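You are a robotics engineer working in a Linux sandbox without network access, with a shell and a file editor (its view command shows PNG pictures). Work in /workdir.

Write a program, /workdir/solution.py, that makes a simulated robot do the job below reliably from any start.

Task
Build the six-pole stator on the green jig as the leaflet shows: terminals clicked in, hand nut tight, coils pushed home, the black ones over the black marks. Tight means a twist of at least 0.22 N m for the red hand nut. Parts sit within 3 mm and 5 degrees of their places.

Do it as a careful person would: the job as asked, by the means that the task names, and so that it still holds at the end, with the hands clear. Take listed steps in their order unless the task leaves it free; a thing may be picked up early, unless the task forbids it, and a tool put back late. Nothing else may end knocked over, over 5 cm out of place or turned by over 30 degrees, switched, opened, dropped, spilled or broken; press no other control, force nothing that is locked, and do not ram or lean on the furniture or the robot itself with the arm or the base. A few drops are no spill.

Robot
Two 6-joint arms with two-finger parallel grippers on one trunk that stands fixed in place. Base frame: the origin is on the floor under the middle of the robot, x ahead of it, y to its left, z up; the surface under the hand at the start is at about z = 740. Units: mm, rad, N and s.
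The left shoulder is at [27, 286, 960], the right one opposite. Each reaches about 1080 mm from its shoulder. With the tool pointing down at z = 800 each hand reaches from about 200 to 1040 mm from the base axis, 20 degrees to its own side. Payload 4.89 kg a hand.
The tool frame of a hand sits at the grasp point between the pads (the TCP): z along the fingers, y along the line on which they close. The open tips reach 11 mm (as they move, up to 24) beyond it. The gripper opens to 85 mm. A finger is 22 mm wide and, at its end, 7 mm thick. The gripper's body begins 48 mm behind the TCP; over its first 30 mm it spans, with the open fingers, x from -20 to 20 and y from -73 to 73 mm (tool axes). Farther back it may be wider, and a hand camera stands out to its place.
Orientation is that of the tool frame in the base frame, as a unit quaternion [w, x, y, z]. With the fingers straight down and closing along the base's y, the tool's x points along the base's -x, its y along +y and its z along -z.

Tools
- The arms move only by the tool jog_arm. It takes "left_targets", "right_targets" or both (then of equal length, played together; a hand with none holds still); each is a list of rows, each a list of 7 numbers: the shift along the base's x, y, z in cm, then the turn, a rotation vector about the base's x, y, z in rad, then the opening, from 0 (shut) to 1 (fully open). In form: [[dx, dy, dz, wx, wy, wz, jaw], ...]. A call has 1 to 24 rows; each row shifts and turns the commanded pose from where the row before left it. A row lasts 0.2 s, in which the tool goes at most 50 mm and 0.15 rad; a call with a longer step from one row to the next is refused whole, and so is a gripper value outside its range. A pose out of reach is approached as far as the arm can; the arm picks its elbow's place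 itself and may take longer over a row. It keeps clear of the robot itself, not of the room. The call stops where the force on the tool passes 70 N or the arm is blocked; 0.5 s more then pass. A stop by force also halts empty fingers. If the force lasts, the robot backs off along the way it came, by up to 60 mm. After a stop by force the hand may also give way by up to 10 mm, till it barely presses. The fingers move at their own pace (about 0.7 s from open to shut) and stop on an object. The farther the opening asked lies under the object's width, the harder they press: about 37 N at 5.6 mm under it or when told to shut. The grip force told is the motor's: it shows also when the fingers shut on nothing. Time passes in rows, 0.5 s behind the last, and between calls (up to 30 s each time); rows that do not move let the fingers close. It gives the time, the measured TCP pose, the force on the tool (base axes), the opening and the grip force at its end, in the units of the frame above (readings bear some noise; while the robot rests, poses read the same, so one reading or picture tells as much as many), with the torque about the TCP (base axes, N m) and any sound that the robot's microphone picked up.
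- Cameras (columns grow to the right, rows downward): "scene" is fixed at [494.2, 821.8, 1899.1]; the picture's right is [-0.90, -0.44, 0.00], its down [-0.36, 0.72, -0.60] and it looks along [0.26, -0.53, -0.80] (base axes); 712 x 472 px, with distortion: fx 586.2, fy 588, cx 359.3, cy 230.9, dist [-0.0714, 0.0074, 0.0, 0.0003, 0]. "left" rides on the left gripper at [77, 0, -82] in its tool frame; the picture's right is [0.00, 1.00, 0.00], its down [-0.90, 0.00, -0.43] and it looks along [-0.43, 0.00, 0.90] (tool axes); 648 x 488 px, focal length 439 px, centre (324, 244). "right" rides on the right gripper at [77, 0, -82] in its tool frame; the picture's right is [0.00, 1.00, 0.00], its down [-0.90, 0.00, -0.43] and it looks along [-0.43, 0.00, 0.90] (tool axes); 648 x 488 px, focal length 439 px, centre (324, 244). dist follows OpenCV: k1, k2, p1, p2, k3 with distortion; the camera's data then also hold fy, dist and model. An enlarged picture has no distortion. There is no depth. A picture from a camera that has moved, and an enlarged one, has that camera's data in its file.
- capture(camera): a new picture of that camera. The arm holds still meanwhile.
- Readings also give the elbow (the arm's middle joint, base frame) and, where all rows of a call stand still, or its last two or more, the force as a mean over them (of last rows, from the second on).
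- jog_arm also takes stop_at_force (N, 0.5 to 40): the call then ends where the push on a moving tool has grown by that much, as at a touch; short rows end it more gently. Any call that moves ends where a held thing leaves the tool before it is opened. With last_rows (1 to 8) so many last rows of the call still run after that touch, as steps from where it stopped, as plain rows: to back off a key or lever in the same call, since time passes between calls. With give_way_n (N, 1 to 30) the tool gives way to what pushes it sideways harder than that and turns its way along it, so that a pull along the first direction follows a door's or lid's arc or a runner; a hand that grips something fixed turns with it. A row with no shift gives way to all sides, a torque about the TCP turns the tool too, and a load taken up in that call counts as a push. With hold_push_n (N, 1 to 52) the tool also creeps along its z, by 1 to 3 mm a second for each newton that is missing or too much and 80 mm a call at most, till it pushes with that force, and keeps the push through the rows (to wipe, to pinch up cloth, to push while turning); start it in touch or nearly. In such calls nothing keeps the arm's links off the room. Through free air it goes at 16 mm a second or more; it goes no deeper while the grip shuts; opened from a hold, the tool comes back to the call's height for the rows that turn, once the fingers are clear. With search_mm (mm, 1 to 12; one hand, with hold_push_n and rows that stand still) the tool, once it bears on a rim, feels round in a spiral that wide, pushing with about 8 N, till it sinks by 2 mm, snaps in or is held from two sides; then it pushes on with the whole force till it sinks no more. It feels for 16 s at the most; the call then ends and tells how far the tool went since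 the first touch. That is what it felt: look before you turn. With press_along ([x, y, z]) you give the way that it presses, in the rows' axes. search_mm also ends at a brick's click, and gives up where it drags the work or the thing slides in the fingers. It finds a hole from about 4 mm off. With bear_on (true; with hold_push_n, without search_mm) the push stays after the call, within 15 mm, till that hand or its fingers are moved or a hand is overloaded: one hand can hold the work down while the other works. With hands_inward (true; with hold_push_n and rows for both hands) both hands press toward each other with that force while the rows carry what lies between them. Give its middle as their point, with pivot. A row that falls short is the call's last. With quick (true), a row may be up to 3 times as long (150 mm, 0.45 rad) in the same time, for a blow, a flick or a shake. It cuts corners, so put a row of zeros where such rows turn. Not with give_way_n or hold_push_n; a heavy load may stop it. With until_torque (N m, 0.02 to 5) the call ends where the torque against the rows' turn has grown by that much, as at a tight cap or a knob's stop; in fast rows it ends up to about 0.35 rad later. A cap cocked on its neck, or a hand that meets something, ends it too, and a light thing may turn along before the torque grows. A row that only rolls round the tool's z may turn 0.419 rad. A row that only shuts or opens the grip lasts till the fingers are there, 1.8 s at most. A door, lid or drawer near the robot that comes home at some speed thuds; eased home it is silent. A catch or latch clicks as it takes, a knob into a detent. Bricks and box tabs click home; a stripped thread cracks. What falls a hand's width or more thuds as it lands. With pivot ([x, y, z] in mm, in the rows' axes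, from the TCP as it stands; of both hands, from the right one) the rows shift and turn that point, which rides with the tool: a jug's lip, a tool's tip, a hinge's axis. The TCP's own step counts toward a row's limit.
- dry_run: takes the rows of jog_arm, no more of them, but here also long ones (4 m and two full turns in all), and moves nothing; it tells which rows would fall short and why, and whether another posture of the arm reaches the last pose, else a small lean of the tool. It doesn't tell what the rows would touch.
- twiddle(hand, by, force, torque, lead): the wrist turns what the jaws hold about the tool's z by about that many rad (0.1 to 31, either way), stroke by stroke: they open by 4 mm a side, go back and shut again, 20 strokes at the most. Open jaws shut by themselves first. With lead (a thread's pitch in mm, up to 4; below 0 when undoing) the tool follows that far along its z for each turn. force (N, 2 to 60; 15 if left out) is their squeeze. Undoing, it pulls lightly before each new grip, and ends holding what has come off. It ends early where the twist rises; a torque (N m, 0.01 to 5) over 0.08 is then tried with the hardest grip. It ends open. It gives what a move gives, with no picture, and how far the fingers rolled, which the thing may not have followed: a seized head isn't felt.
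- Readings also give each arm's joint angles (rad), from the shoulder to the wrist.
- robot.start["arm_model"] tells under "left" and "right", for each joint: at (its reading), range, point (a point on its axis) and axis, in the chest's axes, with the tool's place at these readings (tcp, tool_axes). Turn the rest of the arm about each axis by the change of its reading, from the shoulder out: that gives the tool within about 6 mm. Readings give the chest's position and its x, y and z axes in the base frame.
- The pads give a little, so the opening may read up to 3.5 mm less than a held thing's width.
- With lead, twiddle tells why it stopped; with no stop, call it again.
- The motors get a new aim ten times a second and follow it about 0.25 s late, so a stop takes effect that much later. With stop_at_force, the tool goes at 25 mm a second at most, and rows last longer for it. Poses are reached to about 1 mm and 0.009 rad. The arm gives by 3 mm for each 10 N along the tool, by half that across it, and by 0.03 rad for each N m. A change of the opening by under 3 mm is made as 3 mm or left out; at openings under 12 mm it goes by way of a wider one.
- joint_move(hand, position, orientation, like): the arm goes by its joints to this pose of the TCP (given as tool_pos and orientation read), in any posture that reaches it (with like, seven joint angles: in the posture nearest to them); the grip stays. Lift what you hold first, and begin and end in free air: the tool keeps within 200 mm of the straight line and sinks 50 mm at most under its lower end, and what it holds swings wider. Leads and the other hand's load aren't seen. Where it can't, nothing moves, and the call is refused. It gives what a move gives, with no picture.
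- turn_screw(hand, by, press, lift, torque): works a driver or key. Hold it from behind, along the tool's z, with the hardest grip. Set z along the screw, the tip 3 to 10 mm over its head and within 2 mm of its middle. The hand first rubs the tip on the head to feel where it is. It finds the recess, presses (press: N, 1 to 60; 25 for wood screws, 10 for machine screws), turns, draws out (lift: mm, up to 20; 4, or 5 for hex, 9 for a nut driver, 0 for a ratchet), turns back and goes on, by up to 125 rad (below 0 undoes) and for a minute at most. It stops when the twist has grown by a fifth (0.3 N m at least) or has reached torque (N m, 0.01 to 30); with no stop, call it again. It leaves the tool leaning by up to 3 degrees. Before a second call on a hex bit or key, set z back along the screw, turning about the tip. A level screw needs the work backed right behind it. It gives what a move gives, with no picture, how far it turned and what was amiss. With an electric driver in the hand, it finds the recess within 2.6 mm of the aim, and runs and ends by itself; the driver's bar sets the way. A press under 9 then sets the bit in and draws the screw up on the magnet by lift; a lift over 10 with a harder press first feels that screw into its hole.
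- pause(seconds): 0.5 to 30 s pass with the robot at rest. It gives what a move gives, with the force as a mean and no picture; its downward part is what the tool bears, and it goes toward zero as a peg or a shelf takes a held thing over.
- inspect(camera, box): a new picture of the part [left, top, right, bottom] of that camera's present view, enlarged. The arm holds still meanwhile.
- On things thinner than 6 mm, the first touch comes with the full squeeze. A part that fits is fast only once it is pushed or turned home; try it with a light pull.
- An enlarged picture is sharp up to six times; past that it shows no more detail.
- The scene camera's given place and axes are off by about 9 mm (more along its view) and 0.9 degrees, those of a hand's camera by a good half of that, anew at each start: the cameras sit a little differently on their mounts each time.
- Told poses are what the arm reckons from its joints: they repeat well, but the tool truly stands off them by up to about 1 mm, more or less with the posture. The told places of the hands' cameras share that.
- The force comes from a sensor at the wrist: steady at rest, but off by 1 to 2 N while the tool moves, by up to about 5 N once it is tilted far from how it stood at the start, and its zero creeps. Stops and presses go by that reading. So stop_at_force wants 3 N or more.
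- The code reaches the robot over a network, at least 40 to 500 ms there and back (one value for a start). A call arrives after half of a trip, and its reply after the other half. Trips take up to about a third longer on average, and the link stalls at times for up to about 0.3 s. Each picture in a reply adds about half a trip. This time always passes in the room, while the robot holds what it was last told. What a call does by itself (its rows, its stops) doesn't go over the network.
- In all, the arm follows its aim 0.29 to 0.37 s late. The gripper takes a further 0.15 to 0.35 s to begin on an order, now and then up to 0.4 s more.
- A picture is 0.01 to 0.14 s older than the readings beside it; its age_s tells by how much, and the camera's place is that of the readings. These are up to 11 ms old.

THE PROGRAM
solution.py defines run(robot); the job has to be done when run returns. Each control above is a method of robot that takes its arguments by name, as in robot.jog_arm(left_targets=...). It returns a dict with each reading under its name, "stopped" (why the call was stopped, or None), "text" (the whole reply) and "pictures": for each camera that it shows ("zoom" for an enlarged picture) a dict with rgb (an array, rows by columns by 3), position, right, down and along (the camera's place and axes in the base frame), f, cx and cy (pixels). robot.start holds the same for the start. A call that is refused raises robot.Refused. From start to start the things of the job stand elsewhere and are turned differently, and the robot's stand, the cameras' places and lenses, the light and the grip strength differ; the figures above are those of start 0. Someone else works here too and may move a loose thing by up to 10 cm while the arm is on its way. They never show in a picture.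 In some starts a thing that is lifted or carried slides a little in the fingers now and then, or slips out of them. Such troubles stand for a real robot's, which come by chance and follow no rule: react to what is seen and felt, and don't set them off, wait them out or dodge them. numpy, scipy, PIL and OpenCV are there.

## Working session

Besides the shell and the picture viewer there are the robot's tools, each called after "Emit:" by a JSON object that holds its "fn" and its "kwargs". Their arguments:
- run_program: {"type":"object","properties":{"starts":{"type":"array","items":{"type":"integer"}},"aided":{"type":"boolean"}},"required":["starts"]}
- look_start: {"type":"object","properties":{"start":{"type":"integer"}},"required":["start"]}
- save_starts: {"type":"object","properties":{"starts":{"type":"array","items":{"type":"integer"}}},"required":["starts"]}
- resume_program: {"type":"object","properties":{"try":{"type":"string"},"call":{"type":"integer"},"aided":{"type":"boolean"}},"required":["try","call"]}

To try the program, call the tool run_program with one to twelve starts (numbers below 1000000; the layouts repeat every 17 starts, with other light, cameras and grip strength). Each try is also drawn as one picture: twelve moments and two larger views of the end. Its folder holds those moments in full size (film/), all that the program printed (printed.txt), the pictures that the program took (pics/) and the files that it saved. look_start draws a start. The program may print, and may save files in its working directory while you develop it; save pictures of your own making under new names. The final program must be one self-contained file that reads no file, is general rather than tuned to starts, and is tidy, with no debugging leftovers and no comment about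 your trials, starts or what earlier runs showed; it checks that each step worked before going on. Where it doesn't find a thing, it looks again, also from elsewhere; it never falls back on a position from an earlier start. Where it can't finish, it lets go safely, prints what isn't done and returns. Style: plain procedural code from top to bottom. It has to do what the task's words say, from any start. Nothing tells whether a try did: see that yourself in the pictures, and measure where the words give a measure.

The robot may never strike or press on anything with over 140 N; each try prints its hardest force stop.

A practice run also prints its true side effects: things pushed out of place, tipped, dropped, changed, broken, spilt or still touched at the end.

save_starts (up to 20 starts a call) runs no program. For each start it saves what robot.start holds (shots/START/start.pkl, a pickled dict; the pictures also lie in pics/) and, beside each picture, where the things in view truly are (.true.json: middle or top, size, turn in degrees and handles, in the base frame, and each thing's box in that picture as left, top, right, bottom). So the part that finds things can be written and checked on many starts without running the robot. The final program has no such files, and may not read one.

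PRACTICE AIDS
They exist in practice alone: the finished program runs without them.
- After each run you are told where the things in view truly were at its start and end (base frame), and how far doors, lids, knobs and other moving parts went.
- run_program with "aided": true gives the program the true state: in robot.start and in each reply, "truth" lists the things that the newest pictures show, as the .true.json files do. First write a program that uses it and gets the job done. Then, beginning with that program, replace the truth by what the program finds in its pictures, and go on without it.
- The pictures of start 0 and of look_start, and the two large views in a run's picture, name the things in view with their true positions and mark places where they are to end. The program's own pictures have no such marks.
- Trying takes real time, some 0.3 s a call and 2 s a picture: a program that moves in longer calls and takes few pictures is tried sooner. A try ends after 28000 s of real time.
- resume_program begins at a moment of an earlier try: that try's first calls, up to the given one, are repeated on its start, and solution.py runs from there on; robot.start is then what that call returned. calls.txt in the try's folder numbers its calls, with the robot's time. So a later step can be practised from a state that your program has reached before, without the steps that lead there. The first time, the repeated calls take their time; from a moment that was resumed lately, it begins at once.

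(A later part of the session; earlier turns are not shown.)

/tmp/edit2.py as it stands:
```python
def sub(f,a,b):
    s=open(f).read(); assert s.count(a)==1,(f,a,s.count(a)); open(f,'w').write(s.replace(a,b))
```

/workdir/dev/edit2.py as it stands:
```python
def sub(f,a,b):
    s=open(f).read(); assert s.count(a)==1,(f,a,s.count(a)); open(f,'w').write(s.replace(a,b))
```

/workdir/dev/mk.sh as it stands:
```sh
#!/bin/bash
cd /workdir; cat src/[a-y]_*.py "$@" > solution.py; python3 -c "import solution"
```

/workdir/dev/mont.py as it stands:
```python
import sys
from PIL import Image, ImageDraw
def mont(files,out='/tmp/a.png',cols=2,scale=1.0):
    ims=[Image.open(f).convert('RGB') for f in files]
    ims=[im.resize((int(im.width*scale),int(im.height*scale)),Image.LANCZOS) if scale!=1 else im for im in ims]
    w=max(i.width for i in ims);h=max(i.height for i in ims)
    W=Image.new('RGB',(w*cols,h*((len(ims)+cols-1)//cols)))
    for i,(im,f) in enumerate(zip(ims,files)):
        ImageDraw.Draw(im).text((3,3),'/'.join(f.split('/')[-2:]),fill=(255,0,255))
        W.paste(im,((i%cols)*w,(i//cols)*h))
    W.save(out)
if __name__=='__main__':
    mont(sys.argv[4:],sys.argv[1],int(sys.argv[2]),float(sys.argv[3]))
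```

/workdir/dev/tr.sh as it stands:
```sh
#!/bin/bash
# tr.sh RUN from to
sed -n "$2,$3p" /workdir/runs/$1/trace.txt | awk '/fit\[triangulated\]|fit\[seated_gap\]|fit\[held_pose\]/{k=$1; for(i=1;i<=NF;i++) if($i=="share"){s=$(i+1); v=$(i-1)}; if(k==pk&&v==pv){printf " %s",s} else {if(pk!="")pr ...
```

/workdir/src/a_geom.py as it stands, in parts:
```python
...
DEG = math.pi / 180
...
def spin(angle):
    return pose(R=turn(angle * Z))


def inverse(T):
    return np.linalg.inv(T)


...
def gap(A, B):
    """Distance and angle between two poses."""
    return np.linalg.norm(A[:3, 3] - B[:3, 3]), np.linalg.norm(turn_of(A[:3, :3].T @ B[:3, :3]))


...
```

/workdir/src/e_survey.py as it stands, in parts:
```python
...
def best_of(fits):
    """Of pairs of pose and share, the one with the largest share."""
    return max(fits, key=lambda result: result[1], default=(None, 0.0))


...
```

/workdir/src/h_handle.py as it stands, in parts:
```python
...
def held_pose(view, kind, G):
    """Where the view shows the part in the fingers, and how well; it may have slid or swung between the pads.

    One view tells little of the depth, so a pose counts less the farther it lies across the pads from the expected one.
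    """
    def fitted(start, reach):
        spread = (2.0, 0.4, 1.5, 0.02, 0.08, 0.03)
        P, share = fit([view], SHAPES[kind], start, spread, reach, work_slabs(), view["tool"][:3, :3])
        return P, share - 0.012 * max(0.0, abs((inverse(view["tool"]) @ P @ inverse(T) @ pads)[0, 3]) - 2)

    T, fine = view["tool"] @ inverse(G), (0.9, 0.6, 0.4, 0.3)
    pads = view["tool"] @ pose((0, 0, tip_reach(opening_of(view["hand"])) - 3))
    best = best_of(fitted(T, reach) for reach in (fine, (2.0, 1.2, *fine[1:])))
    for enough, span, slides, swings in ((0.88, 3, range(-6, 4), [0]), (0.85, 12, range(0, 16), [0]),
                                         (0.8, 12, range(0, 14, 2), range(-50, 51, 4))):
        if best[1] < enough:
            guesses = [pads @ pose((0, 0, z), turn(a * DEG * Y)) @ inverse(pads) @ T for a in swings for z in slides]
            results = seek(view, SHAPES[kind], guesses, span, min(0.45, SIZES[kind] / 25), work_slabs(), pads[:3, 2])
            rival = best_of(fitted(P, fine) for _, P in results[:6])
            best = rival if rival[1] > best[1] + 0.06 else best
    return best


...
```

```bash
cd /workdir && dev/tr.sh 032_start38 322 341 190; ls runs/032_start38/ov | sed -n 75,110p | tr '\n' ' '; python3 dev/mont.py /tmp/m.png 3 0.66 runs/032_start38/ov/{099,100,101,102,124,133}.jpg; grep -n "def keyed" -B2 -A22 src/f_find.py
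```

```text
   fit[seated_gap] v93 0.98 0.50
  < seated_gap (0.79, 0.00) cpu0
 < finish True cpu0
< do_step True cpu25
> do_step <step plate [ 0.  0. 14.]> t=560.0 call=230
 > examine <plate [ 753.4 -311.8  758.3] up[ 0. -0.  1.] s0.84 rise0.00> t=580.9 call=238
   fit[triangulated] v99 0.87 0.87 0.87 0.65 0.62
 < examine <plate [ 753.1 -312.1  758.3] up[ 0. -0.  1.] s1.00 rise0.28> cpu5
 < best_move (<right w55.0 o68.0 c0.0 tilt0 tool[ 753. -312.  776.] G[ 0.   0.  21.2]>, <right w55.0 o68.0 c1.0 tilt0 tool[718.  49. 816.] G[ 0.   0.  21.2]>) cpu1
 > pick_up <plate [ 753.1 -312.1  758.3] up[ 0. -0.  1.] s1.00 rise0.28> <right w55.0 o68.0 c0.0 tilt0 tool[ 753. -312.  776.] G[ 0.   0.  21.2]> t=594.2 call=244
  #247 right {'sf': 5.0} pos[755.6, -310.2, 775.8] F[0.4, -0.1, 1.1] open 68.8 g0.0  
  #248 right {} pos[755.6, -310.1, 776.0] F[0.1, -0.1, 1.1] open 55.2 g33.1  
  #249 right {'sf': 15.0} pos[755.4, -310.0, 806.2] F[0.3, -0.4, -0.2] open 55.2 g32.2  
 < pick_up True cpu0
166.jpg 171.jpg 172.jpg 174.jpg 175.jpg 176.jpg 177.jpg 178.jpg 179.jpg 184.jpg 185.jpg 191.jpg 192.jpg 194.jpg 196.jpg 197.jpg 199.jpg 200.jpg 201.jpg 206.jpg 207.jpg 209.jpg 210.jpg 211.jpg 212.jpg 217.jpg 218.jpg 220.jpg 221.jpg 222.jpg 227.jpg 228.jpg 230.jpg 231.jpg 232.jpg 237.jpg 216-# ----------------------------------------------------------------------------
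217-
218:def keyed(views, kind, T):
219-    """Of the turns that look alike, the one that has the keyway where the views show it."""
220-    if kind not in ("pack", "plate"):
221-        return T
222-    top = pose((0, 0, POINTS[kind][:, 2].max()))
223-    turns = [T @ spin(a * DEG) for a in range(0, 360, RESTS[kind][0][1])]
224-    return max(turns, key=lambda P: fit(views, KEYWAY, P @ top, [0.05] * 3 + [0.001] * 3, (0.3,))[1])
225-
226-
227-def work_slabs():
228-    return jig_slabs() + slabs_of(cell["built"])
229-
230-
231-def cover_slabs():
232-    """What may hide a loose part: the work and the loose parts that are fairly sure."""
233-    return work_slabs() + slabs_of([part for part in cell["parts"] if part["share"] > 0.7])
234-
235-
236-def plausible(kind, T):
237-    """Whether the part, at this pose, stays out of the table and the work; a terminal's pin may be stuck in them."""
238-    points, work = POINTS[kind][::3], work_slabs()
239-    points = place(T, points[points[:, 2] >= 5] if kind == "terminal" else points)
240-    depth = -clearance(work, points, 1.0)Traceback (most recent call last):
  File "/workdir/dev/mont.py", line 13, in <module>
    mont(sys.argv[4:],sys.argv[1],int(sys.argv[2]),float(sys.argv[3]))
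    ~~~~^^^^^^^^^^^^^^^^^^^^^^^^^^^^^^^^^^^^^^^^^^^^^^^^^^^^^^^^^^^^^^
  File "/workdir/dev/mont.py", line 4, in mont
    ims=[Image.open(f).convert('RGB') for f in files]
         ~~~~~~~~~~^^^
    fp = builtins.open(filename, "rb")
FileNotFoundError: [Errno 2] No such file or directory: 'runs/032_start38/ov/100.jpg'
```

View /tmp/m.png

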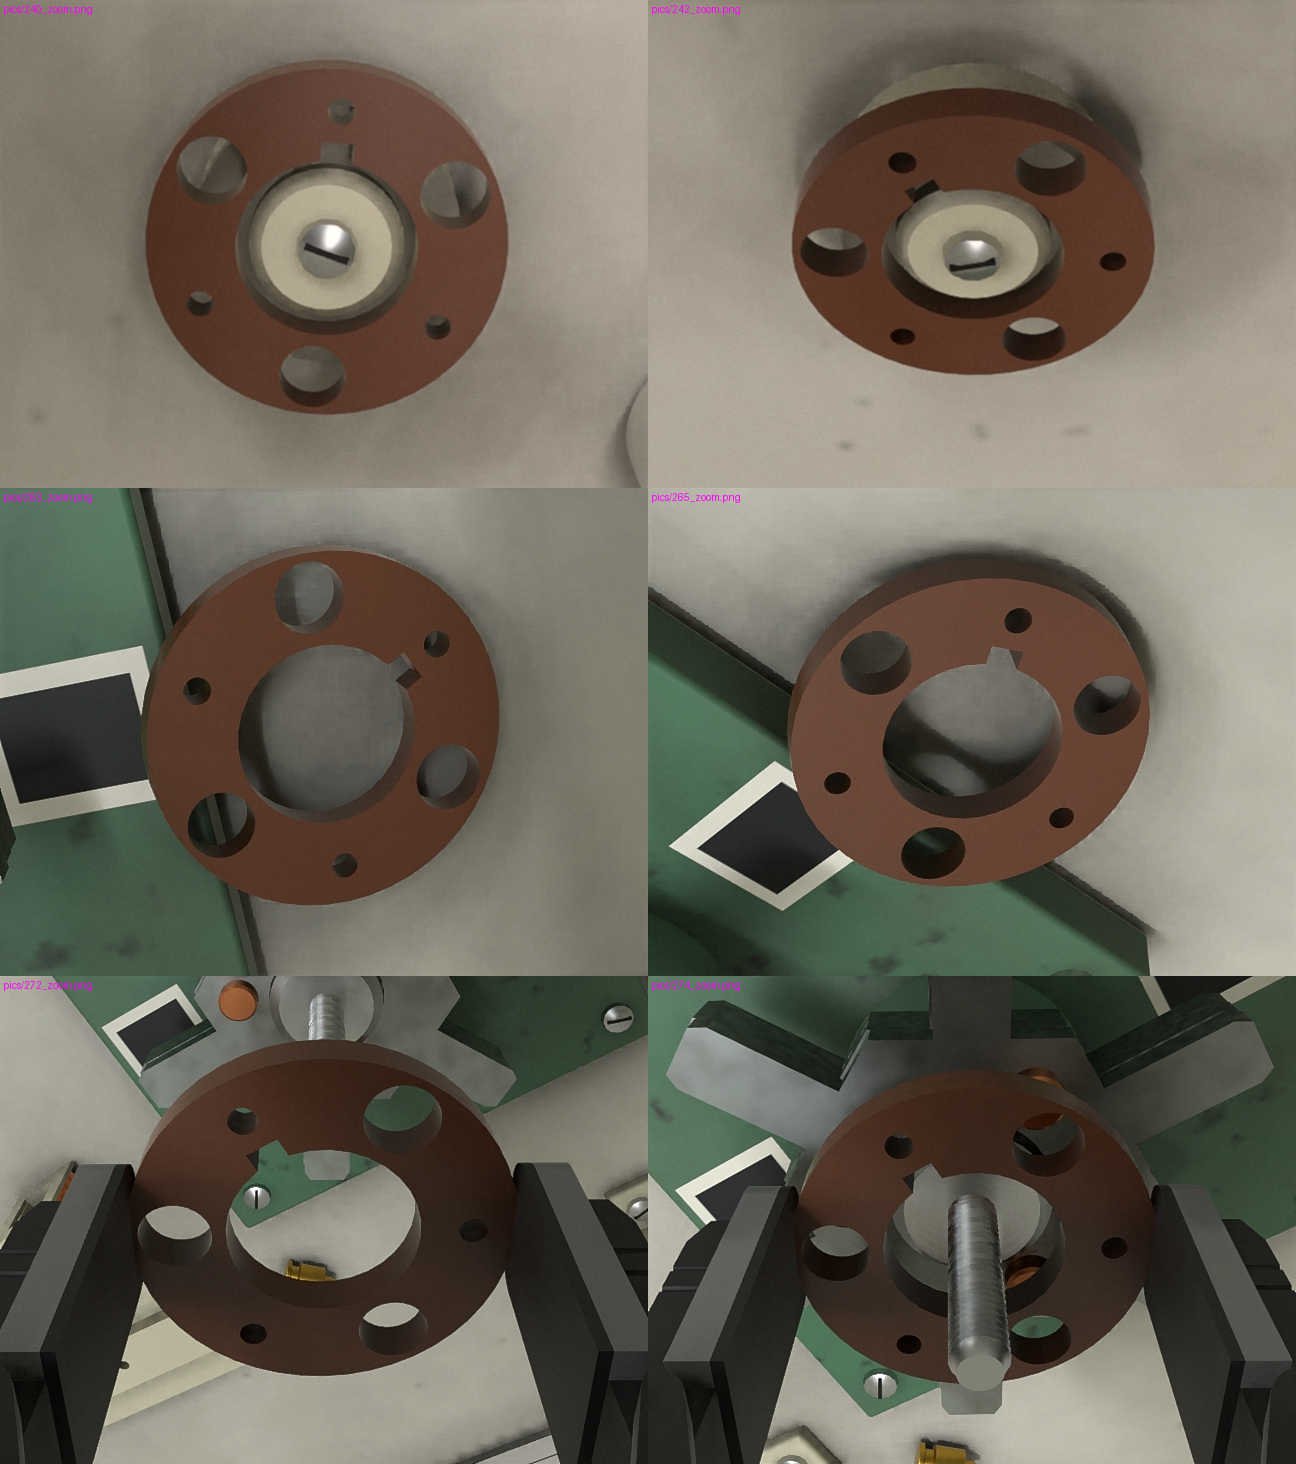

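```bash
cd /workdir && ls runs/032_start38/ov | head -75 | tail -40 | tr '\n' ' '; python3 dev/mont.py /tmp/m2.png 3 0.66 runs/032_start38/ov/{098,099,101,102,124,133}.jpg; grep -n "def last_look" -A12 src/h_handle.py | head -3; grep -n "def triangulated" -A50 src/f_find.py
```

```text
093.jpg 098.jpg 099.jpg 101.jpg 102.jpg 103.jpg 104.jpg 105.jpg 106.jpg 111.jpg 114.jpg 115.jpg 117.jpg 118.jpg 123.jpg 124.jpg 130.jpg 131.jpg 133.jpg 134.jpg 135.jpg 140.jpg 141.jpg 143.jpg 145.jpg 146.jpg 148.jpg 149.jpg 150.jpg 151.jpg 152.jpg 153.jpg 158.jpg 159.jpg 161.jpg 162.jpg 163.jpg 164.jpg 165.jpg 166.jpg 31:def last_look(hand, kind, T):
32-    """The part's pose as the hand sees it from close by, unless the work hides it; None if it has gone."""
33-    view = look(hand, place(T, MIDDLES[kind]), SIZES[kind] + 6)
285:def triangulated(views, kind, T, cover):
286-    """Fits the pose to the first view, slides it along the line of sight to where the second shows it, and fits both.
287-
288-    The two cameras' told places disagree a little, so the second is shifted to agree with the first.
289-    """
290-    shape, reach = SHAPES[kind], (1.2, 0.7, 0.4, 0.3)
291-    sight = turn_between(Z, unit(place(T, MIDDLES[kind]) - eye_of(views[0])))
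292-    T, share = fit(views[:1], shape, T, (2, 2, SIZES[kind] / 15, 0.07, 0.07, 0.1), (1.8, *reach), cover, sight, 300)
293-    if len(views) < 2 or share < 0.4:
294-        return T, share
295-    first, second = [unit(place(T, MIDDLES[kind]) - eye_of(view)) for view in views]
296-    across = unit(np.cross(first, second))
297-    axes = np.array([first, across, np.cross(first, across)]).T
298-    guesses = [P for P in (shifted(T, first * along) for along in range(-22, 23)) if plausible(kind, P)]
299-    guesses = [shifted(P, across * aside) for P in guesses for aside in (-1, 0, 1)]
300-    for _, P in seek(views[1], shape, guesses, 0.4, 0.6, cover, axes[:, 2])[:1] if guesses else ():
301-        P = fit(views[1:], shape, P, (3, 1, 0.01, 0.003, 0.003, 0.003), reach, cover, axes, 300)[0]
302-        aside = across * ((P - T)[:3, 3] @ across)
303-        agreed = dict(views[1], T=shifted(views[1]["T"], -aside))
304-        return fit([views[0], agreed], shape, shifted(P, -aside), (2, 2, 2, 0.1, 0.1, 0.1), reach, cover)
305-    return T, 0.0
306-
307-
308-def pose_in(views, kind, guesses, cover, tries):
309-    """The pose near one of the guesses that best fits the views, and how well. The first guess is always tried."""
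310-    results = seek(views[0], SHAPES[kind], guesses, 9, SIZES[kind] / 25, cover)
311-    fits = [triangulated(views, kind, T, cover) for T in guesses[:1] + [T for _, T in results[:tries]]]
312-    return best_of((T, share) for T, share in fits if plausible(kind, T))
313-
314-
315-def settled(kind, T):
316-    """The pose made to rest on the ground if it nearly does, and how much higher the part was seen."""
317-    middle = place(T, MIDDLES[kind])
318-    if kind in ("rivet", "terminal", "collar"):
319-        T = T @ spin(math.atan2(T[2, 1], T[2, 0]))
320-    for up, _ in RESTS[kind]:
321-        if T[2, :3] @ up > math.cos(4 * DEG):
322-            R = turn_between(T[:3, :3] @ up, Z) @ T[:3, :3]
323-            T = pose(middle - R @ MIDDLES[kind], R)
324-    rise = place(T, POINTS[kind])[:, 2].min() - ground_under(middle)[2]
325-    return (shifted(T, -rise * Z), rise) if -4.0 < rise < 2.0 else (T, 0.0)
326-
327-
328-def examine(part):
329-    """Looks at a part from two sides. Returns it with its true pose, or None if it isn't there."""
330-    kind, point, guesses = part["kind"], middle_of(part), [part["T"]]
331-    first = go_to_view(part)
332-    if first is None:
333-        forget(part)
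334-        return None
335-    notice(look(first[0]), SHAPES)
```

View /tmp/m2.png

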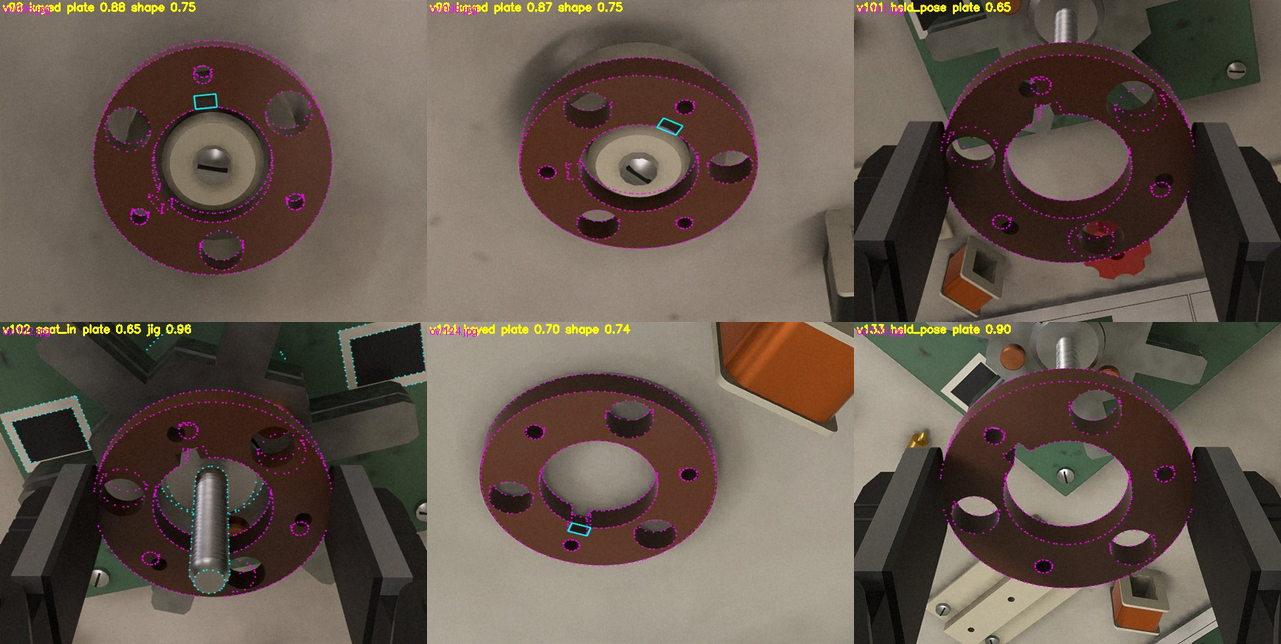

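```bash
cd /workdir && python3 dev/mont.py /tmp/m3.png 2 1 runs/032_start27/ov/{132,133}.jpg; ls runs/032_start27/held | tr '\n' ' '; ls dev/*.py | tr '\n' ' '; sed -n 80,140p dev/dbg.py; cat src/c_fit.py
```

```text
040.pkl 060.pkl 080.pkl 096.pkl 105.pkl 108.pkl 109.pkl 124.pkl 129.pkl 132.pkl 133.pkl 134.pkl 139.pkl 140.pkl 157.pkl 168.pkl 184.pkl 200.pkl 224.pkl 236.pkl 256.pkl dev/addwall.py dev/base.py dev/cmp_held.py dev/col.py dev/col2.py dev/collect.py dev/dbg.py dev/drop.py dev/e1.py dev/e2.py dev/e3.py dev/edit2.py dev/lg.py dev/m_he.py dev/m_he2.py dev/m_jig.py dev/m_leaf.py dev/m_parts.py dev/m_rack.py dev/meas.py dev/mont.py dev/pickstat.py dev/sum.py dev/t_ex.py dev/t_find.py dev/t_flip.py dev/t_held.py dev/t_held2.py dev/t_jig.py dev/t_jig2.py dev/t_moved.py dev/t_n2.py dev/t_nudge.py dev/t_pl.py dev/t_plan.py dev/t_rests.py dev/t_samples.py dev/t_stray.py dev/t_stray2.py dev/t_wall.py dev/t_wall2.py dev/x_jam.py dev/x_off.py dev/x_probe.py dev/x_reach.py         if not cell['built']:
            for p in cell['parts']: _p('known',_s(p))
        return _do(step)
    globals()['do_step']=do_step
    _add=globals()['add_fixture']
    def add_fixture(shape,T):
        n=[k for k in('JIG','LEAFLET','RACK','PEDESTAL','WALL') if globals()[k] is shape][0]; _D.setdefault('fix',[]).append((n,T)); _p('fixture',n,_ps(T)); _add(shape,T)
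    globals()['add_fixture']=add_fixture
    if 'RESUME' in globals():
        st=_pk.loads(RESUME)
        def _set_up(robot):
            cell.update(robot=robot,reply=robot.start,parts=st['parts'],fixtures=[],built=st['built'],table=st['table'],jig=st['jig'],snapped=False,lead=None,failed=[],record=[])
            arms.update(st['arms']); _D['calls']=st['calls']
            for n,T in st['fix']: add_fixture(globals()[n],T)
            if 'pictures' not in robot.start or 'left' not in robot.start['pictures']: robot.start['pictures']={h:robot.capture(camera=h)['pictures'][h] for h in HANDS}
            cell['reply']=robot.pause(seconds=0.5)
        _steps=steps
        globals().update(set_up=_set_up,locate_jig=lambda:True,survey=lambda:None,steps=lambda:_steps()[:globals().get('UNTIL',99)])
    _run(robot)
_strays_in=strays_in
def strays_in(pairs,kind):
    keep=lambda v:{k:v[k] for k in('rgb','f','centre','hand','tool','T','id')}
    _os.makedirs('stray',exist_ok=True)
    _pk.dump(dict(kind=kind,views=[keep(v) for v,_ in pairs],before=[keep(v) for _,v in pairs],jig=cell['jig'],table=cell['table'],built=cell['built'],parts=cell['parts'],fix=_D.get('fix'),arms=arms),open(f"stray/{pairs[0][0]['id']:03d}.pkl",'wb'))
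    r=_strays_in(pairs,kind); _p('strays',pairs[0][0]['id'],[(place(T,MIDDLES[kind])-cell['jig'][:3,3]).round() for T in r]); return r
_plan=plan
def plan(part,step):
    r=_plan(part,step)
    if math.dist(middle_of(part)[:2],cell['jig'][:2,3])<120 or r[0] not in('build','shift'):
        _os.makedirs('pl',exist_ok=True); _p('! plan',_s(part),'rel',(middle_of(part)-cell['jig'][:3,3]).round(),r[0],f"pl/{_D['calls']:04d}.pkl")
        _pk.dump(dict(part=part,jig=cell['jig'],table=cell['table'],built=cell['built'],parts=[p for p in cell['parts'] if p is not part],fix=_D.get('fix'),arms=arms,failed=cell['failed']),open(f"pl/{_D['calls']:04d}.pkl",'wb'))
    return r
_held_pose=held_pose
def held_pose(view,kind,G):
    r=_held_pose(view,kind,G); _os.makedirs('held',exist_ok=True)
    if r[1]<0.85 or view['id']%4==0:
        _pk.dump(dict(view={k:view[k] for k in('rgb','f','centre','hand','tool','T','id')},kind=kind,G=G,opening=opening_of(view['hand']),jig=cell['jig'],table=cell['table'],built=cell['built']),open(f"held/{view['id']:03d}.pkl",'wb'))
    _p(f"held v{view['id']} {kind} {r[1]:.2f} slid",(inverse(view['tool'])@r[0]@G)[:3,3].round(1),(turn_of((inverse(view['tool'])@r[0]@G)[:3,:3])/DEG).round(1))
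    return r


# ----------------------------------------------------------------------------
# Matching shapes with pictures. A view is a picture with its camera's pose.
# ----------------------------------------------------------------------------

def eye_of(view):
    return view["T"][:3, 3]


def project(view, points):
    """Pixel positions and depths of points."""
    local = place(inverse(view["T"]), points)
    depth = np.maximum(local[..., 2], 1.0)
    return view["f"] * local[..., :2] / depth[..., None] + view["centre"], depth


def point_at(view, pixel, height):
    """Where the ray through a pixel meets a level plane."""
    ray = view["T"][:3, :3] @ np.r_[(np.asarray(pixel) - view["centre"]) / view["f"], 1.0]
    return eye_of(view) + ray * (height - view["T"][2, 3]) / min(ray[2], -1e-3)


def in_frame(view, pixels, border=3):
    u, v = pixels[..., 0], pixels[..., 1]
    rows, columns = view["rgb"].shape[:2]
    return (np.minimum(u, columns - 1 - u) > border) & (np.minimum(v, rows - 1 - v) > border)


def visible_edges(view, shape, T, cover=(), most=600):
    """Points and tangents, in the shape's frame, of the edges that the view shows."""
    eye = place(inverse(T), eye_of(view))
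    points, tangents, side1, side2 = shape["edges"].reshape(-1, 4, 3).transpose(1, 0, 2)
    rays = unit(eye - points)
    face1, face2, bend = dot(rays, side1), dot(rays, side2), dot(side1, side2)
    keep = (face1 * face2 < 0) | (((bend < 0.85) | (bend > 0.99999)) & (face1 > 0) & (face2 > 0))
    keep = np.flatnonzero(keep & (np.abs(dot(rays, tangents)) < 0.95))
    keep = keep[in_frame(view, project(view, place(T, points[keep]))[0])]
    keep = keep[np.linspace(0, len(keep) - 1, min(len(keep), most)).astype(int)]
    keep = keep[~hidden(shape["slabs"], points[keep] + 0.25 * unit(side1[keep] + side2[keep]) + 0.3 * rays[keep], eye)]
    keep = keep[~hidden(view["fingers"] + list(cover), place(T, points[keep]), eye_of(view), 0.7)]
    return points[keep], tangents[keep]


def edge_normals(view, T, points, tangents):
    pixels, depth = project(view, place(T, points))
    along = unit(project(view, place(T, points + 0.1 * tangents))[0] - pixels)
    return pixels, np.c_[-along[:, 1], along[:, 0]], depth


def smooth_image(view):
    if "smooth" not in view:
        view["smooth"] = cv2.GaussianBlur(view["rgb"].astype(np.float32), (0, 0), 0.7)
    return view["smooth"]


def edge_offsets(view, pixels, normals, reach):
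    """How far along each normal the likeliest edge lies, in pixels, and how sure it is (0 to 1)."""
    steps = np.arange(-math.ceil(reach) - 2, math.ceil(reach) + 2.1, 0.5)
    profile = 0
    for aside in (-1.5, 0.0, 1.5):
        spots = (pixels + aside * normals[:, ::-1] * [1, -1])[:, None] + steps[:, None] * normals[:, None]
        profile = profile + cv2.remap(smooth_image(view), spots.astype(np.float32), None, cv2.INTER_CUBIC,
                                      borderMode=cv2.BORDER_REPLICATE) / 3
    change = profile[:, 3:] - profile[:, :-3]
    slope = np.sqrt(dot(change, change)) / 1.5
    middle = slope[:, 1:-1]
    at = (steps[3:] + steps[:-3])[1:-1] / 2
    peak = (middle >= slope[:, :-2]) & (middle > slope[:, 2:])
    merit = peak * np.sqrt(middle) * np.exp(-(at / reach) ** 2)
    best, row = merit.argmax(1), np.arange(len(pixels))
    before, here, after = slope[row, best], slope[row, best + 1], slope[row, best + 2]
    fraction = np.clip(0.5 * (before - after) / np.minimum(before - 2 * here + after, -1e-6), -0.5, 0.5)
    return at[best] + 0.5 * fraction, peak[row, best] * np.clip((here - 2.0) / 6.0, 0, 1)


def fit(views, shape, start, spread, reach=(2.0, 1.2, 0.7, 0.4, 0.3), cover=(), axes=None, most=600):
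    """Pulls the shape's edges onto those in the views.

    spread tells how far the pose may leave start: three shifts and three turns, along axes.
    Returns the pose and the share of the visible edges that were found.
    """
    T, axes = start.copy(), np.eye(3) if axes is None else axes
    stiffness = np.diag(1 / np.asarray(spread, float) ** 2)
    share = 0.0
    for width in reach:
        marks = []
        for view in views:
            points, tangents = visible_edges(view, shape, T, cover, most)
            if len(points) < 8:
                continue
            pixels, normals, depth = edge_normals(view, T, points, tangents)
            pixel_reach = max(1.6, width * view["f"] / np.median(depth))
            offsets, sure = edge_offsets(view, pixels, normals, pixel_reach)
            marks.append((view, points, normals, pixels + offsets[:, None] * normals, sure, pixel_reach))
        if not marks:
            return start, 0.0
        for _ in range(3):
            away = np.r_[(T[:3, 3] - start[:3, 3]) @ axes, turn_of(T[:3, :3] @ start[:3, :3].T) @ axes]
            left, right, found = stiffness.copy(), -stiffness @ away, []
            for view, points, normals, targets, sure, pixel_reach in marks:
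                world = place(T, points)
                pixels, depth = project(view, world)
                miss = dot(targets - pixels, normals)
                slant = dot(view["centre"] - pixels, normals)
                pull = (np.c_[view["f"] * normals, slant] / depth[:, None]) @ view["T"][:3, :3].T
                rows = np.c_[pull @ axes, np.cross(world - T[:3, 3], pull) @ axes]
                scale = max(0.5, 0.35 * pixel_reach)
                weight = 0.15 * sure / (1 + (miss / scale) ** 2) ** 2 / scale ** 2
                left += rows.T @ (rows * weight[:, None])
                right += rows.T @ (weight * miss)
                found.append((sure > 0.15) & (np.abs(miss) < np.maximum(0.9, 0.2 * view["f"] / depth)))
            step = np.linalg.solve(left, right)
            T = pose(T[:3, 3] + axes @ step[:3], turn(axes @ step[3:]) @ T[:3, :3])
        share = np.concatenate(found).sum() / max(40, sum(map(len, found)))
    return T, share


def edge_maps(view, scale):
    """For eight directions, how clearly an edge runs through each pixel of the shrunk picture."""
    if view.get("scale") != scale:
        small = cv2.resize(view["rgb"].astype(np.float32), None, fx=scale, fy=scale, interpolation=cv2.INTER_AREA)
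        small = cv2.GaussianBlur(small, (0, 0), 0.6)
        dx, dy = cv2.Sobel(small, -1, 1, 0) / 8, cv2.Sobel(small, -1, 0, 1) / 8
        xx, xy, yy = dot(dx, dx), dot(dx, dy), dot(dy, dy)
        strength = np.sqrt(xx + yy)
        strength = np.maximum(strength - 2.0, 0) / (strength + 6.0)
        cosine, sine = (xx - yy) / (xx + yy + 1e-6), 2 * xy / (xx + yy + 1e-6)
        agree = [0.5 + 0.5 * math.cos(a) * cosine + 0.5 * math.sin(a) * sine for a in np.arange(8) * math.pi / 4]
        maps = [cv2.GaussianBlur(strength * np.square(share * share), (0, 0), 0.6) for share in agree]
        view.update(scale=scale, maps=maps)
    return view["maps"]


def seek_scale(view, point, grain):
    """How much the picture may be shrunk for a pixel to span this grain at the point."""
    return min(1.0, round(project(view, point)[1] / view["f"] / grain, 2))


def seek(view, shape, guesses, span, grain=0.6, cover=(), plane=Z, peaks=1, scale=None):
    """Slides each guessed pose over the picture by up to span; returns (score, pose), best first."""
    scale = scale or seek_scale(view, guesses[0][:3, 3], grain)
    room = math.ceil(span * view["f"] / project(view, guesses[0][:3, 3])[1] * scale)
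    padded = [cv2.copyMakeBorder(m, *[room + 1] * 4, cv2.BORDER_CONSTANT, value=0) for m in edge_maps(view, scale)]
    results = []
    for T in guesses:
        points, tangents = visible_edges(view, shape, T, (), 240)
        shown = ~hidden(cover, place(T, points), eye_of(view), 0.7)
        if shown.sum() < 12:
            continue
        pixels, normals, _ = edge_normals(view, T, points[shown], tangents[shown])
        cells = np.round((pixels + 0.5) * scale + 0.5).astype(int)
        kinds = np.round(np.arctan2(normals[:, 1], normals[:, 0]) * 8 / math.pi).astype(int) % 8
        total = np.zeros((2 * room + 1, 2 * room + 1), np.float32)
        for (u, v), k in zip(cells, kinds):
            total += padded[k][v:v + 2 * room + 1, u:u + 2 * room + 1]
        for _ in range(peaks):
            v, u = np.unravel_index(total.argmax(), total.shape)
            pixel = project(view, T[:3, 3])[0] + np.array([u - room, v - room]) / scale
            ray = view["T"][:3, :3] @ np.r_[(pixel - view["centre"]) / view["f"], 1.0]
            at = eye_of(view) + ray * ((T[:3, 3] - eye_of(view)) @ plane) / (ray @ plane)
            results.append((total[v, u] / (len(cells) + 0.4 * np.sum(~shown) + 10), pose(at, T[:3, :3])))
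            cv2.circle(total, (int(u), int(v)), 12, 0, -1)
    return sorted(results, key=lambda result: -result[0])


def sweep(view, shape, guesses, grain, peaks):
    """Like seek, but over the whole view, which it redraws as seen from far above the shape's top."""
    top = place(guesses[0], shape["edges"][:, :3])[:, 2].max()
    middle = point_at(view, view["centre"], top)
    span = min(450.0, 0.9 * np.linalg.norm(middle - eye_of(view)))
    steps = np.arange(-span, span, grain)
    points = middle + np.dstack([*np.meshgrid(steps, -steps), np.zeros((len(steps), len(steps)))])
    pixels, depth = project(view, points)
    blurred = cv2.GaussianBlur(view["rgb"], (0, 0), 0.4 * grain * view["f"] / np.median(depth))
    redrawn = cv2.remap(blurred, pixels.astype(np.float32), None, cv2.INTER_LINEAR, borderMode=cv2.BORDER_REPLICATE)
    above = dict(rgb=redrawn, f=1e4 / grain, centre=np.full(2, span / grain),
                 T=pose(middle + 1e4 * Z, turn(math.pi * X)), fingers=[])
    return seek(above, shape, [shifted(T, np.r_[middle[:2], 0]) for T in guesses], span, grain, peaks=peaks)
```

View /tmp/m3.png

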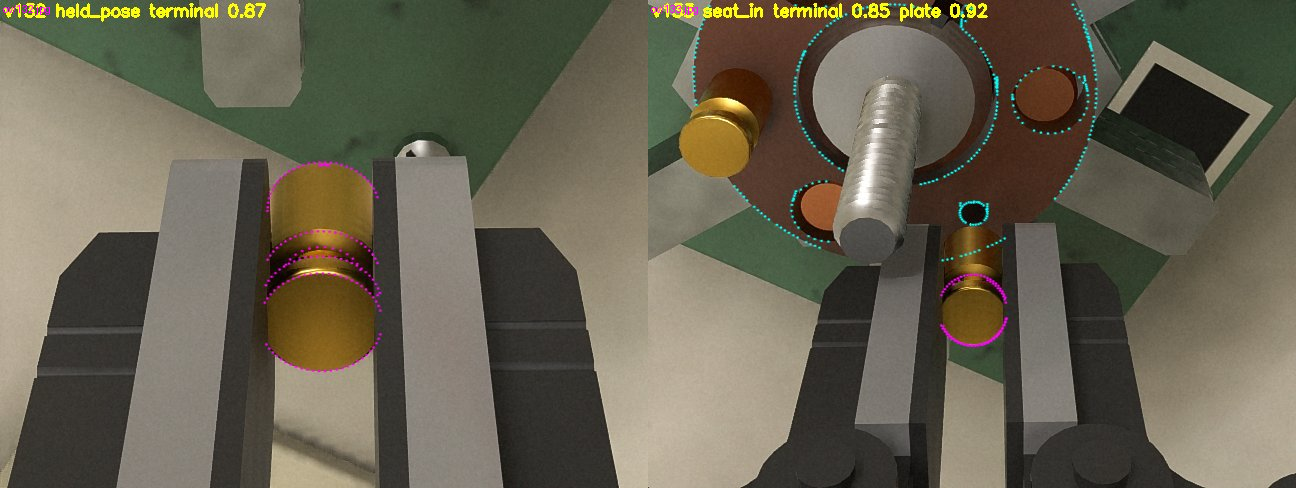

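```bash
cd /workdir && cat dev/cmp_held.py dev/t_held2.py dev/lg.py; ls runs/*/held/*.pkl | wc -l
```

```text
import pickle,numpy as np
np.set_printoptions(precision=1,suppress=True)
L=lambda n:{**pickle.load(open(f'/tmp/held_{n}_0.pkl','rb')),**pickle.load(open(f'/tmp/held_{n}_1.pkl','rb'))}
a,b=L('old'),L('new')
for f in sorted(a):
    if np.abs(a[f][2]-b[f][2]).max()>0.6 or abs(a[f][2][0])>3: print(f[14:],a[f][0],f'{a[f][1]:.2f}',a[f][2],a[f][3],'->',f'{b[f][1]:.2f}',b[f][2],b[f][3])
exec(open('/workdir/dev/lg.py').read())
np.set_printoptions(precision=1,suppress=True,linewidth=170)
out={}
fs=sorted(glob.glob('/workdir/runs/*/held/*.pkl'))[int(sys.argv[2])::2]
for f in fs:
    d=pickle.load(open(f,'rb')); v=d['view']; v['fingers']=finger_slabs(v['tool'],d['opening'])
    cell.update(jig=d['jig'],table=d['table'],built=d['built'],reply={v['hand']+'_opening':d['opening']})
    T,share=held_pose(v,d['kind'],d['G']); D=inverse(v['tool'])@T@d['G']
    out[f]=(d['kind'],share,D[:3,3],turn_of(D[:3,:3])/DEG,T)
pickle.dump(out,open(f'/tmp/held_{sys.argv[1]}_{sys.argv[2]}.pkl','wb'))
import sys,pickle,glob,time
sys.path.insert(0,'/workdir')
for f in sorted(glob.glob('/workdir/src/[a-y]_*.py')): exec(open(f).read())
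from PIL import Image
def loadlog(s):
    d=pickle.load(open(f'/workdir/runs/00{7 if s<9 else 8}_start{s}/log.pkl','rb'))
    for v in d['survey']:
        v['T']=v['tool']@CAMERA_MOUNT@d['mount'][v['hand']]; v['fingers']=finger_slabs(v['tool'],85)
    d['things']={t['name']:t for t in d['truth']}
    return d
def overlay(view,items,k=1,cover=()):
    im=cv2.resize(np.ascontiguousarray(view['rgb']),None,fx=k,fy=k,interpolation=cv2.INTER_CUBIC)
    for shape,T in items:
        P,_=visible_edges(view,shape,T,cover)
        for u,v in (project(view,place(T,P))[0]+0.5)*k-0.5: cv2.circle(im,(int(u*16),int(v*16)),12,(255,0,255),-1,cv2.LINE_AA,4)
    return im
def grid(ims,out,cols=2,scale=1):
    if scale!=1: ims=[cv2.resize(i,None,fx=scale,fy=scale,interpolation=cv2.INTER_AREA) for i in ims]
    h=max(i.shape[0] for i in ims);w=max(i.shape[1] for i in ims)
    W=np.zeros((h*((len(ims)+cols-1)//cols),w*cols,3),np.uint8)
    for n,i in enumerate(ims): W[n//cols*h:n//cols*h+i.shape[0],n%cols*w:n%cols*w+i.shape[1]]=i
    Image.fromarray(W).save(out)
def loadstate(f):
    st=pickle.load(open(f,'rb'))
    cell.update(parts=[dict(p,seen=None) for p in st['parts']],fixtures=[],built=st['built'],table=st['table'],jig=st['jig'],snapped=False,lead=None,failed=[],record=[])
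    arms.update(st['arms'])
    for a in arms.values(): a.setdefault('hold',None)
    for n,T in st['fix']: add_fixture(globals()[n],T)
    for v in st.get('views',[]): v['fingers']=finger_slabs(v['tool'],85)
    return st
import json
def viewof(run,n,opening,st,hand="left"):
    f=[f for f in sorted(glob.glob(f'/workdir/runs/{run}/pics/*.png'),key=lambda f:int(f.split('/')[-1].split('_')[0])) if not f.split('/')[-1].startswith('000')][n]
    p=json.load(open(f[:-3]+'json')); axes=Rotation.from_matrix(np.array([p['right'],p['down'],p['along']]).T).as_matrix()
    tool=pose(np.array(p['position'])+arms[hand]['shift'],axes)@inverse(CAMERA_MOUNT)
    return dict(rgb=np.array(Image.open(f).convert('RGB')),f=p['f'],centre=np.array([p['cx'],p['cy']])-0.5,hand=hand,tool=tool,T=camera_pose(hand,tool),fingers=finger_slabs(tool,opening),id=n,file=f)
610
```

```bash
cd /workdir && export OMP_NUM_THREADS=1 OPENBLAS_NUM_THREADS=1 && (python3 dev/t_held2.py old 0 & python3 dev/t_held2.py old 1; wait) && python3 - <<'E'
exec(open('/workdir/dev/edit2.py').read())
sub('src/h_handle.py','''    """Where the view shows the part in the fingers, and how well; it may have slid or swung between the pads.

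    One view tells little of the depth, so a pose counts less the farther it lies across the pads from the expected one.
    """''','''    """Where the view shows the part in the fingers, and how well; it may have slid, swung or spun between the pads.

    One view tells little of the depth, so a pose counts less the more it is turned, or lies across the pads, from the
    expected one.
    """''')
sub('src/h_handle.py','''        return P, share - 0.012 * max(0.0, abs((inverse(view["tool"]) @ P @ inverse(T) @ pads)[0, 3]) - 2)
''','''        across = (inverse(view["tool"]) @ P @ inverse(T) @ pads)[0, 3]
        return P, share - 0.012 * max(0.0, abs(across) - 2) - 0.12 * gap(P, T)[1]
''')
sub('src/h_handle.py','''    best = best_of(fitted(T, reach) for reach in (fine, (2.0, 1.2, *fine[1:])))
''','''    best = best_of(fitted(T, reach) for reach in (fine, (2.0, 1.2, *fine[1:])))
    if kind == "plate" and best[1] < 0.85:
        best = best_of([best] + [fitted(T @ spin(a * DEG), (1.6, *fine)) for a in range(-33, 34, 6)])
''')
E
(python3 dev/t_held2.py new 0 & python3 dev/t_held2.py new 1; wait); python3 dev/cmp_held.py
```

```text
017_start12/held/236.pkl copper coil 0.95 [ 3.4  0.2 11.9] [ 1.5 -9.1 -0.3] -> 0.93 [ 3.4  0.2 11.9] [ 1.5 -9.1 -0.3]
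032_start27/held/133.pkl terminal 0.85 [11.4  0.   5.2] [  0.1 -40.1   0.2] -> 0.77 [-0.1  0.   0. ] [0.1 0.2 0. ]
```

```bash
cd /workdir && python3 - <<'E'
import pickle,numpy as np
np.set_printoptions(precision=1,suppress=True)
L=lambda n:{**pickle.load(open(f'/tmp/held_{n}_0.pkl','rb')),**pickle.load(open(f'/tmp/held_{n}_1.pkl','rb'))}
a,b=L('old'),L('new')
for f in sorted(a):
    if np.abs(a[f][3]-b[f][3]).max()>0.6 or np.abs(b[f][3]).max()>5 or b[f][1]<0.66: print(f[14:],a[f][0],f'{a[f][1]:.2f}',a[f][2],a[f][3],'->',f'{b[f][1]:.2f}',b[f][2],b[f][3])
E
awk 'length>120' src/*.py
```

```text
017_start12/held/236.pkl copper coil 0.95 [ 3.4  0.2 11.9] [ 1.5 -9.1 -0.3] -> 0.93 [ 3.4  0.2 11.9] [ 1.5 -9.1 -0.3]
017_start8/held/224.pkl nut 0.66 [ 0.  -0.1  0.1] [ 0.1  0.3 -0.2] -> 0.66 [ 0.  -0.1  0.1] [ 0.1  0.3 -0.2]
019_start7/held/016.pkl black coil 0.90 [ 2.2 -0.4 -0. ] [-0.8 10.4 -0.1] -> 0.88 [ 2.2 -0.4 -0. ] [-0.8 10.4 -0.1]
023_start4/held/180.pkl plate 0.62 [0.1 0.1 0.8] [ 0.   0.4 -0. ] -> 0.87 [0.1 0.1 0.8] [ 0.   0.4 -6.6]
023_start4/held/181.pkl plate 0.63 [ 0. -0.  0.] [ 0.   0.  -0.1] -> 0.87 [ 0.   0.  -0.1] [-0.   0.1 -6.5]
023_start4/held/182.pkl plate 0.60 [-0.1  0.1  0.8] [0.  1.1 0.1] -> 0.86 [-0.1  0.1  0.7] [-0.   1.1 -6.6]
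023_start4/held/183.pkl plate 0.60 [ 0.  0. -0.] [ 0.   0.  -0.3] -> 0.87 [-0. -0. -0.] [-0.1  0.1 -6.7]
023_start4/held/184.pkl plate 0.59 [-0.1  0.1  0.8] [ 0.   1.1 -0.3] -> 0.86 [-0.1  0.1  0.8] [-0.   1.1 -6.6]
023_start4/held/185.pkl plate 0.61 [ 0.  0. -0.] [ 0.   0.  -0.1] -> 0.88 [ 0.   0.  -0.1] [-0.1  0.1 -6.2]
027_start16/held/008.pkl terminal 0.65 [ 0.2  0.1 -0.2] [0.3 0.1 0. ] -> 0.65 [ 0.2  0.1 -0.2] [0.3 0.1 0. ]
032_start27/held/133.pkl terminal 0.85 [11.4  0.   5.2] [  0.1 -40.1   0.2] -> 0.77 [-0.1  0.   0. ] [0.1 0.2 0. ]
032_start38/held/101.pkl plate 0.64 [ 0.2  0.1 -0. ] [-0.  -0.1  0.1] -> 0.87 [ 0.2  0.1 -0. ] [-0.  -0.1 -6.8]
032_start38/held/102.pkl plate 0.64 [ 0. -0. -0.] [0.  0.  0.3] -> 0.88 [-0.  0. -0.] [ 0.   0.1 -6.8]
032_start38/held/103.pkl plate 0.64 [ 0.   0.1 -0. ] [0.  0.5 0.2] -> 0.86 [ 0.   0.1 -0.1] [-0.   0.5 -6.8]
032_start38/held/104.pkl plate 0.63 [ 0.  0. -0.] [0.  0.  0.1] -> 0.89 [ 0.   0.  -0.1] [-0.   0.1 -6.9]
032_start38/held/105.pkl plate 0.67 [-0.3  0.1 -0.1] [ 0.   1.5 -0. ] -> 0.87 [-0.3  0.1 -0.1] [-0.1  1.5 -6.9]
032_start38/held/106.pkl plate 0.64 [ 0. -0. -0.] [0.  0.  0.3] -> 0.89 [ 0.  -0.  -0.1] [-0.2  0.1 -6.7]
```

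```bash
cd /workdir && dev/mk.sh dev/dbg.py && python3 -c "import ast;ast.parse(open('solution.py').read())" && du -sh runs; df -h . | tail -1
```

```text
8.6G	runs
/dev/vda        252G   11G   72G  13% /
```

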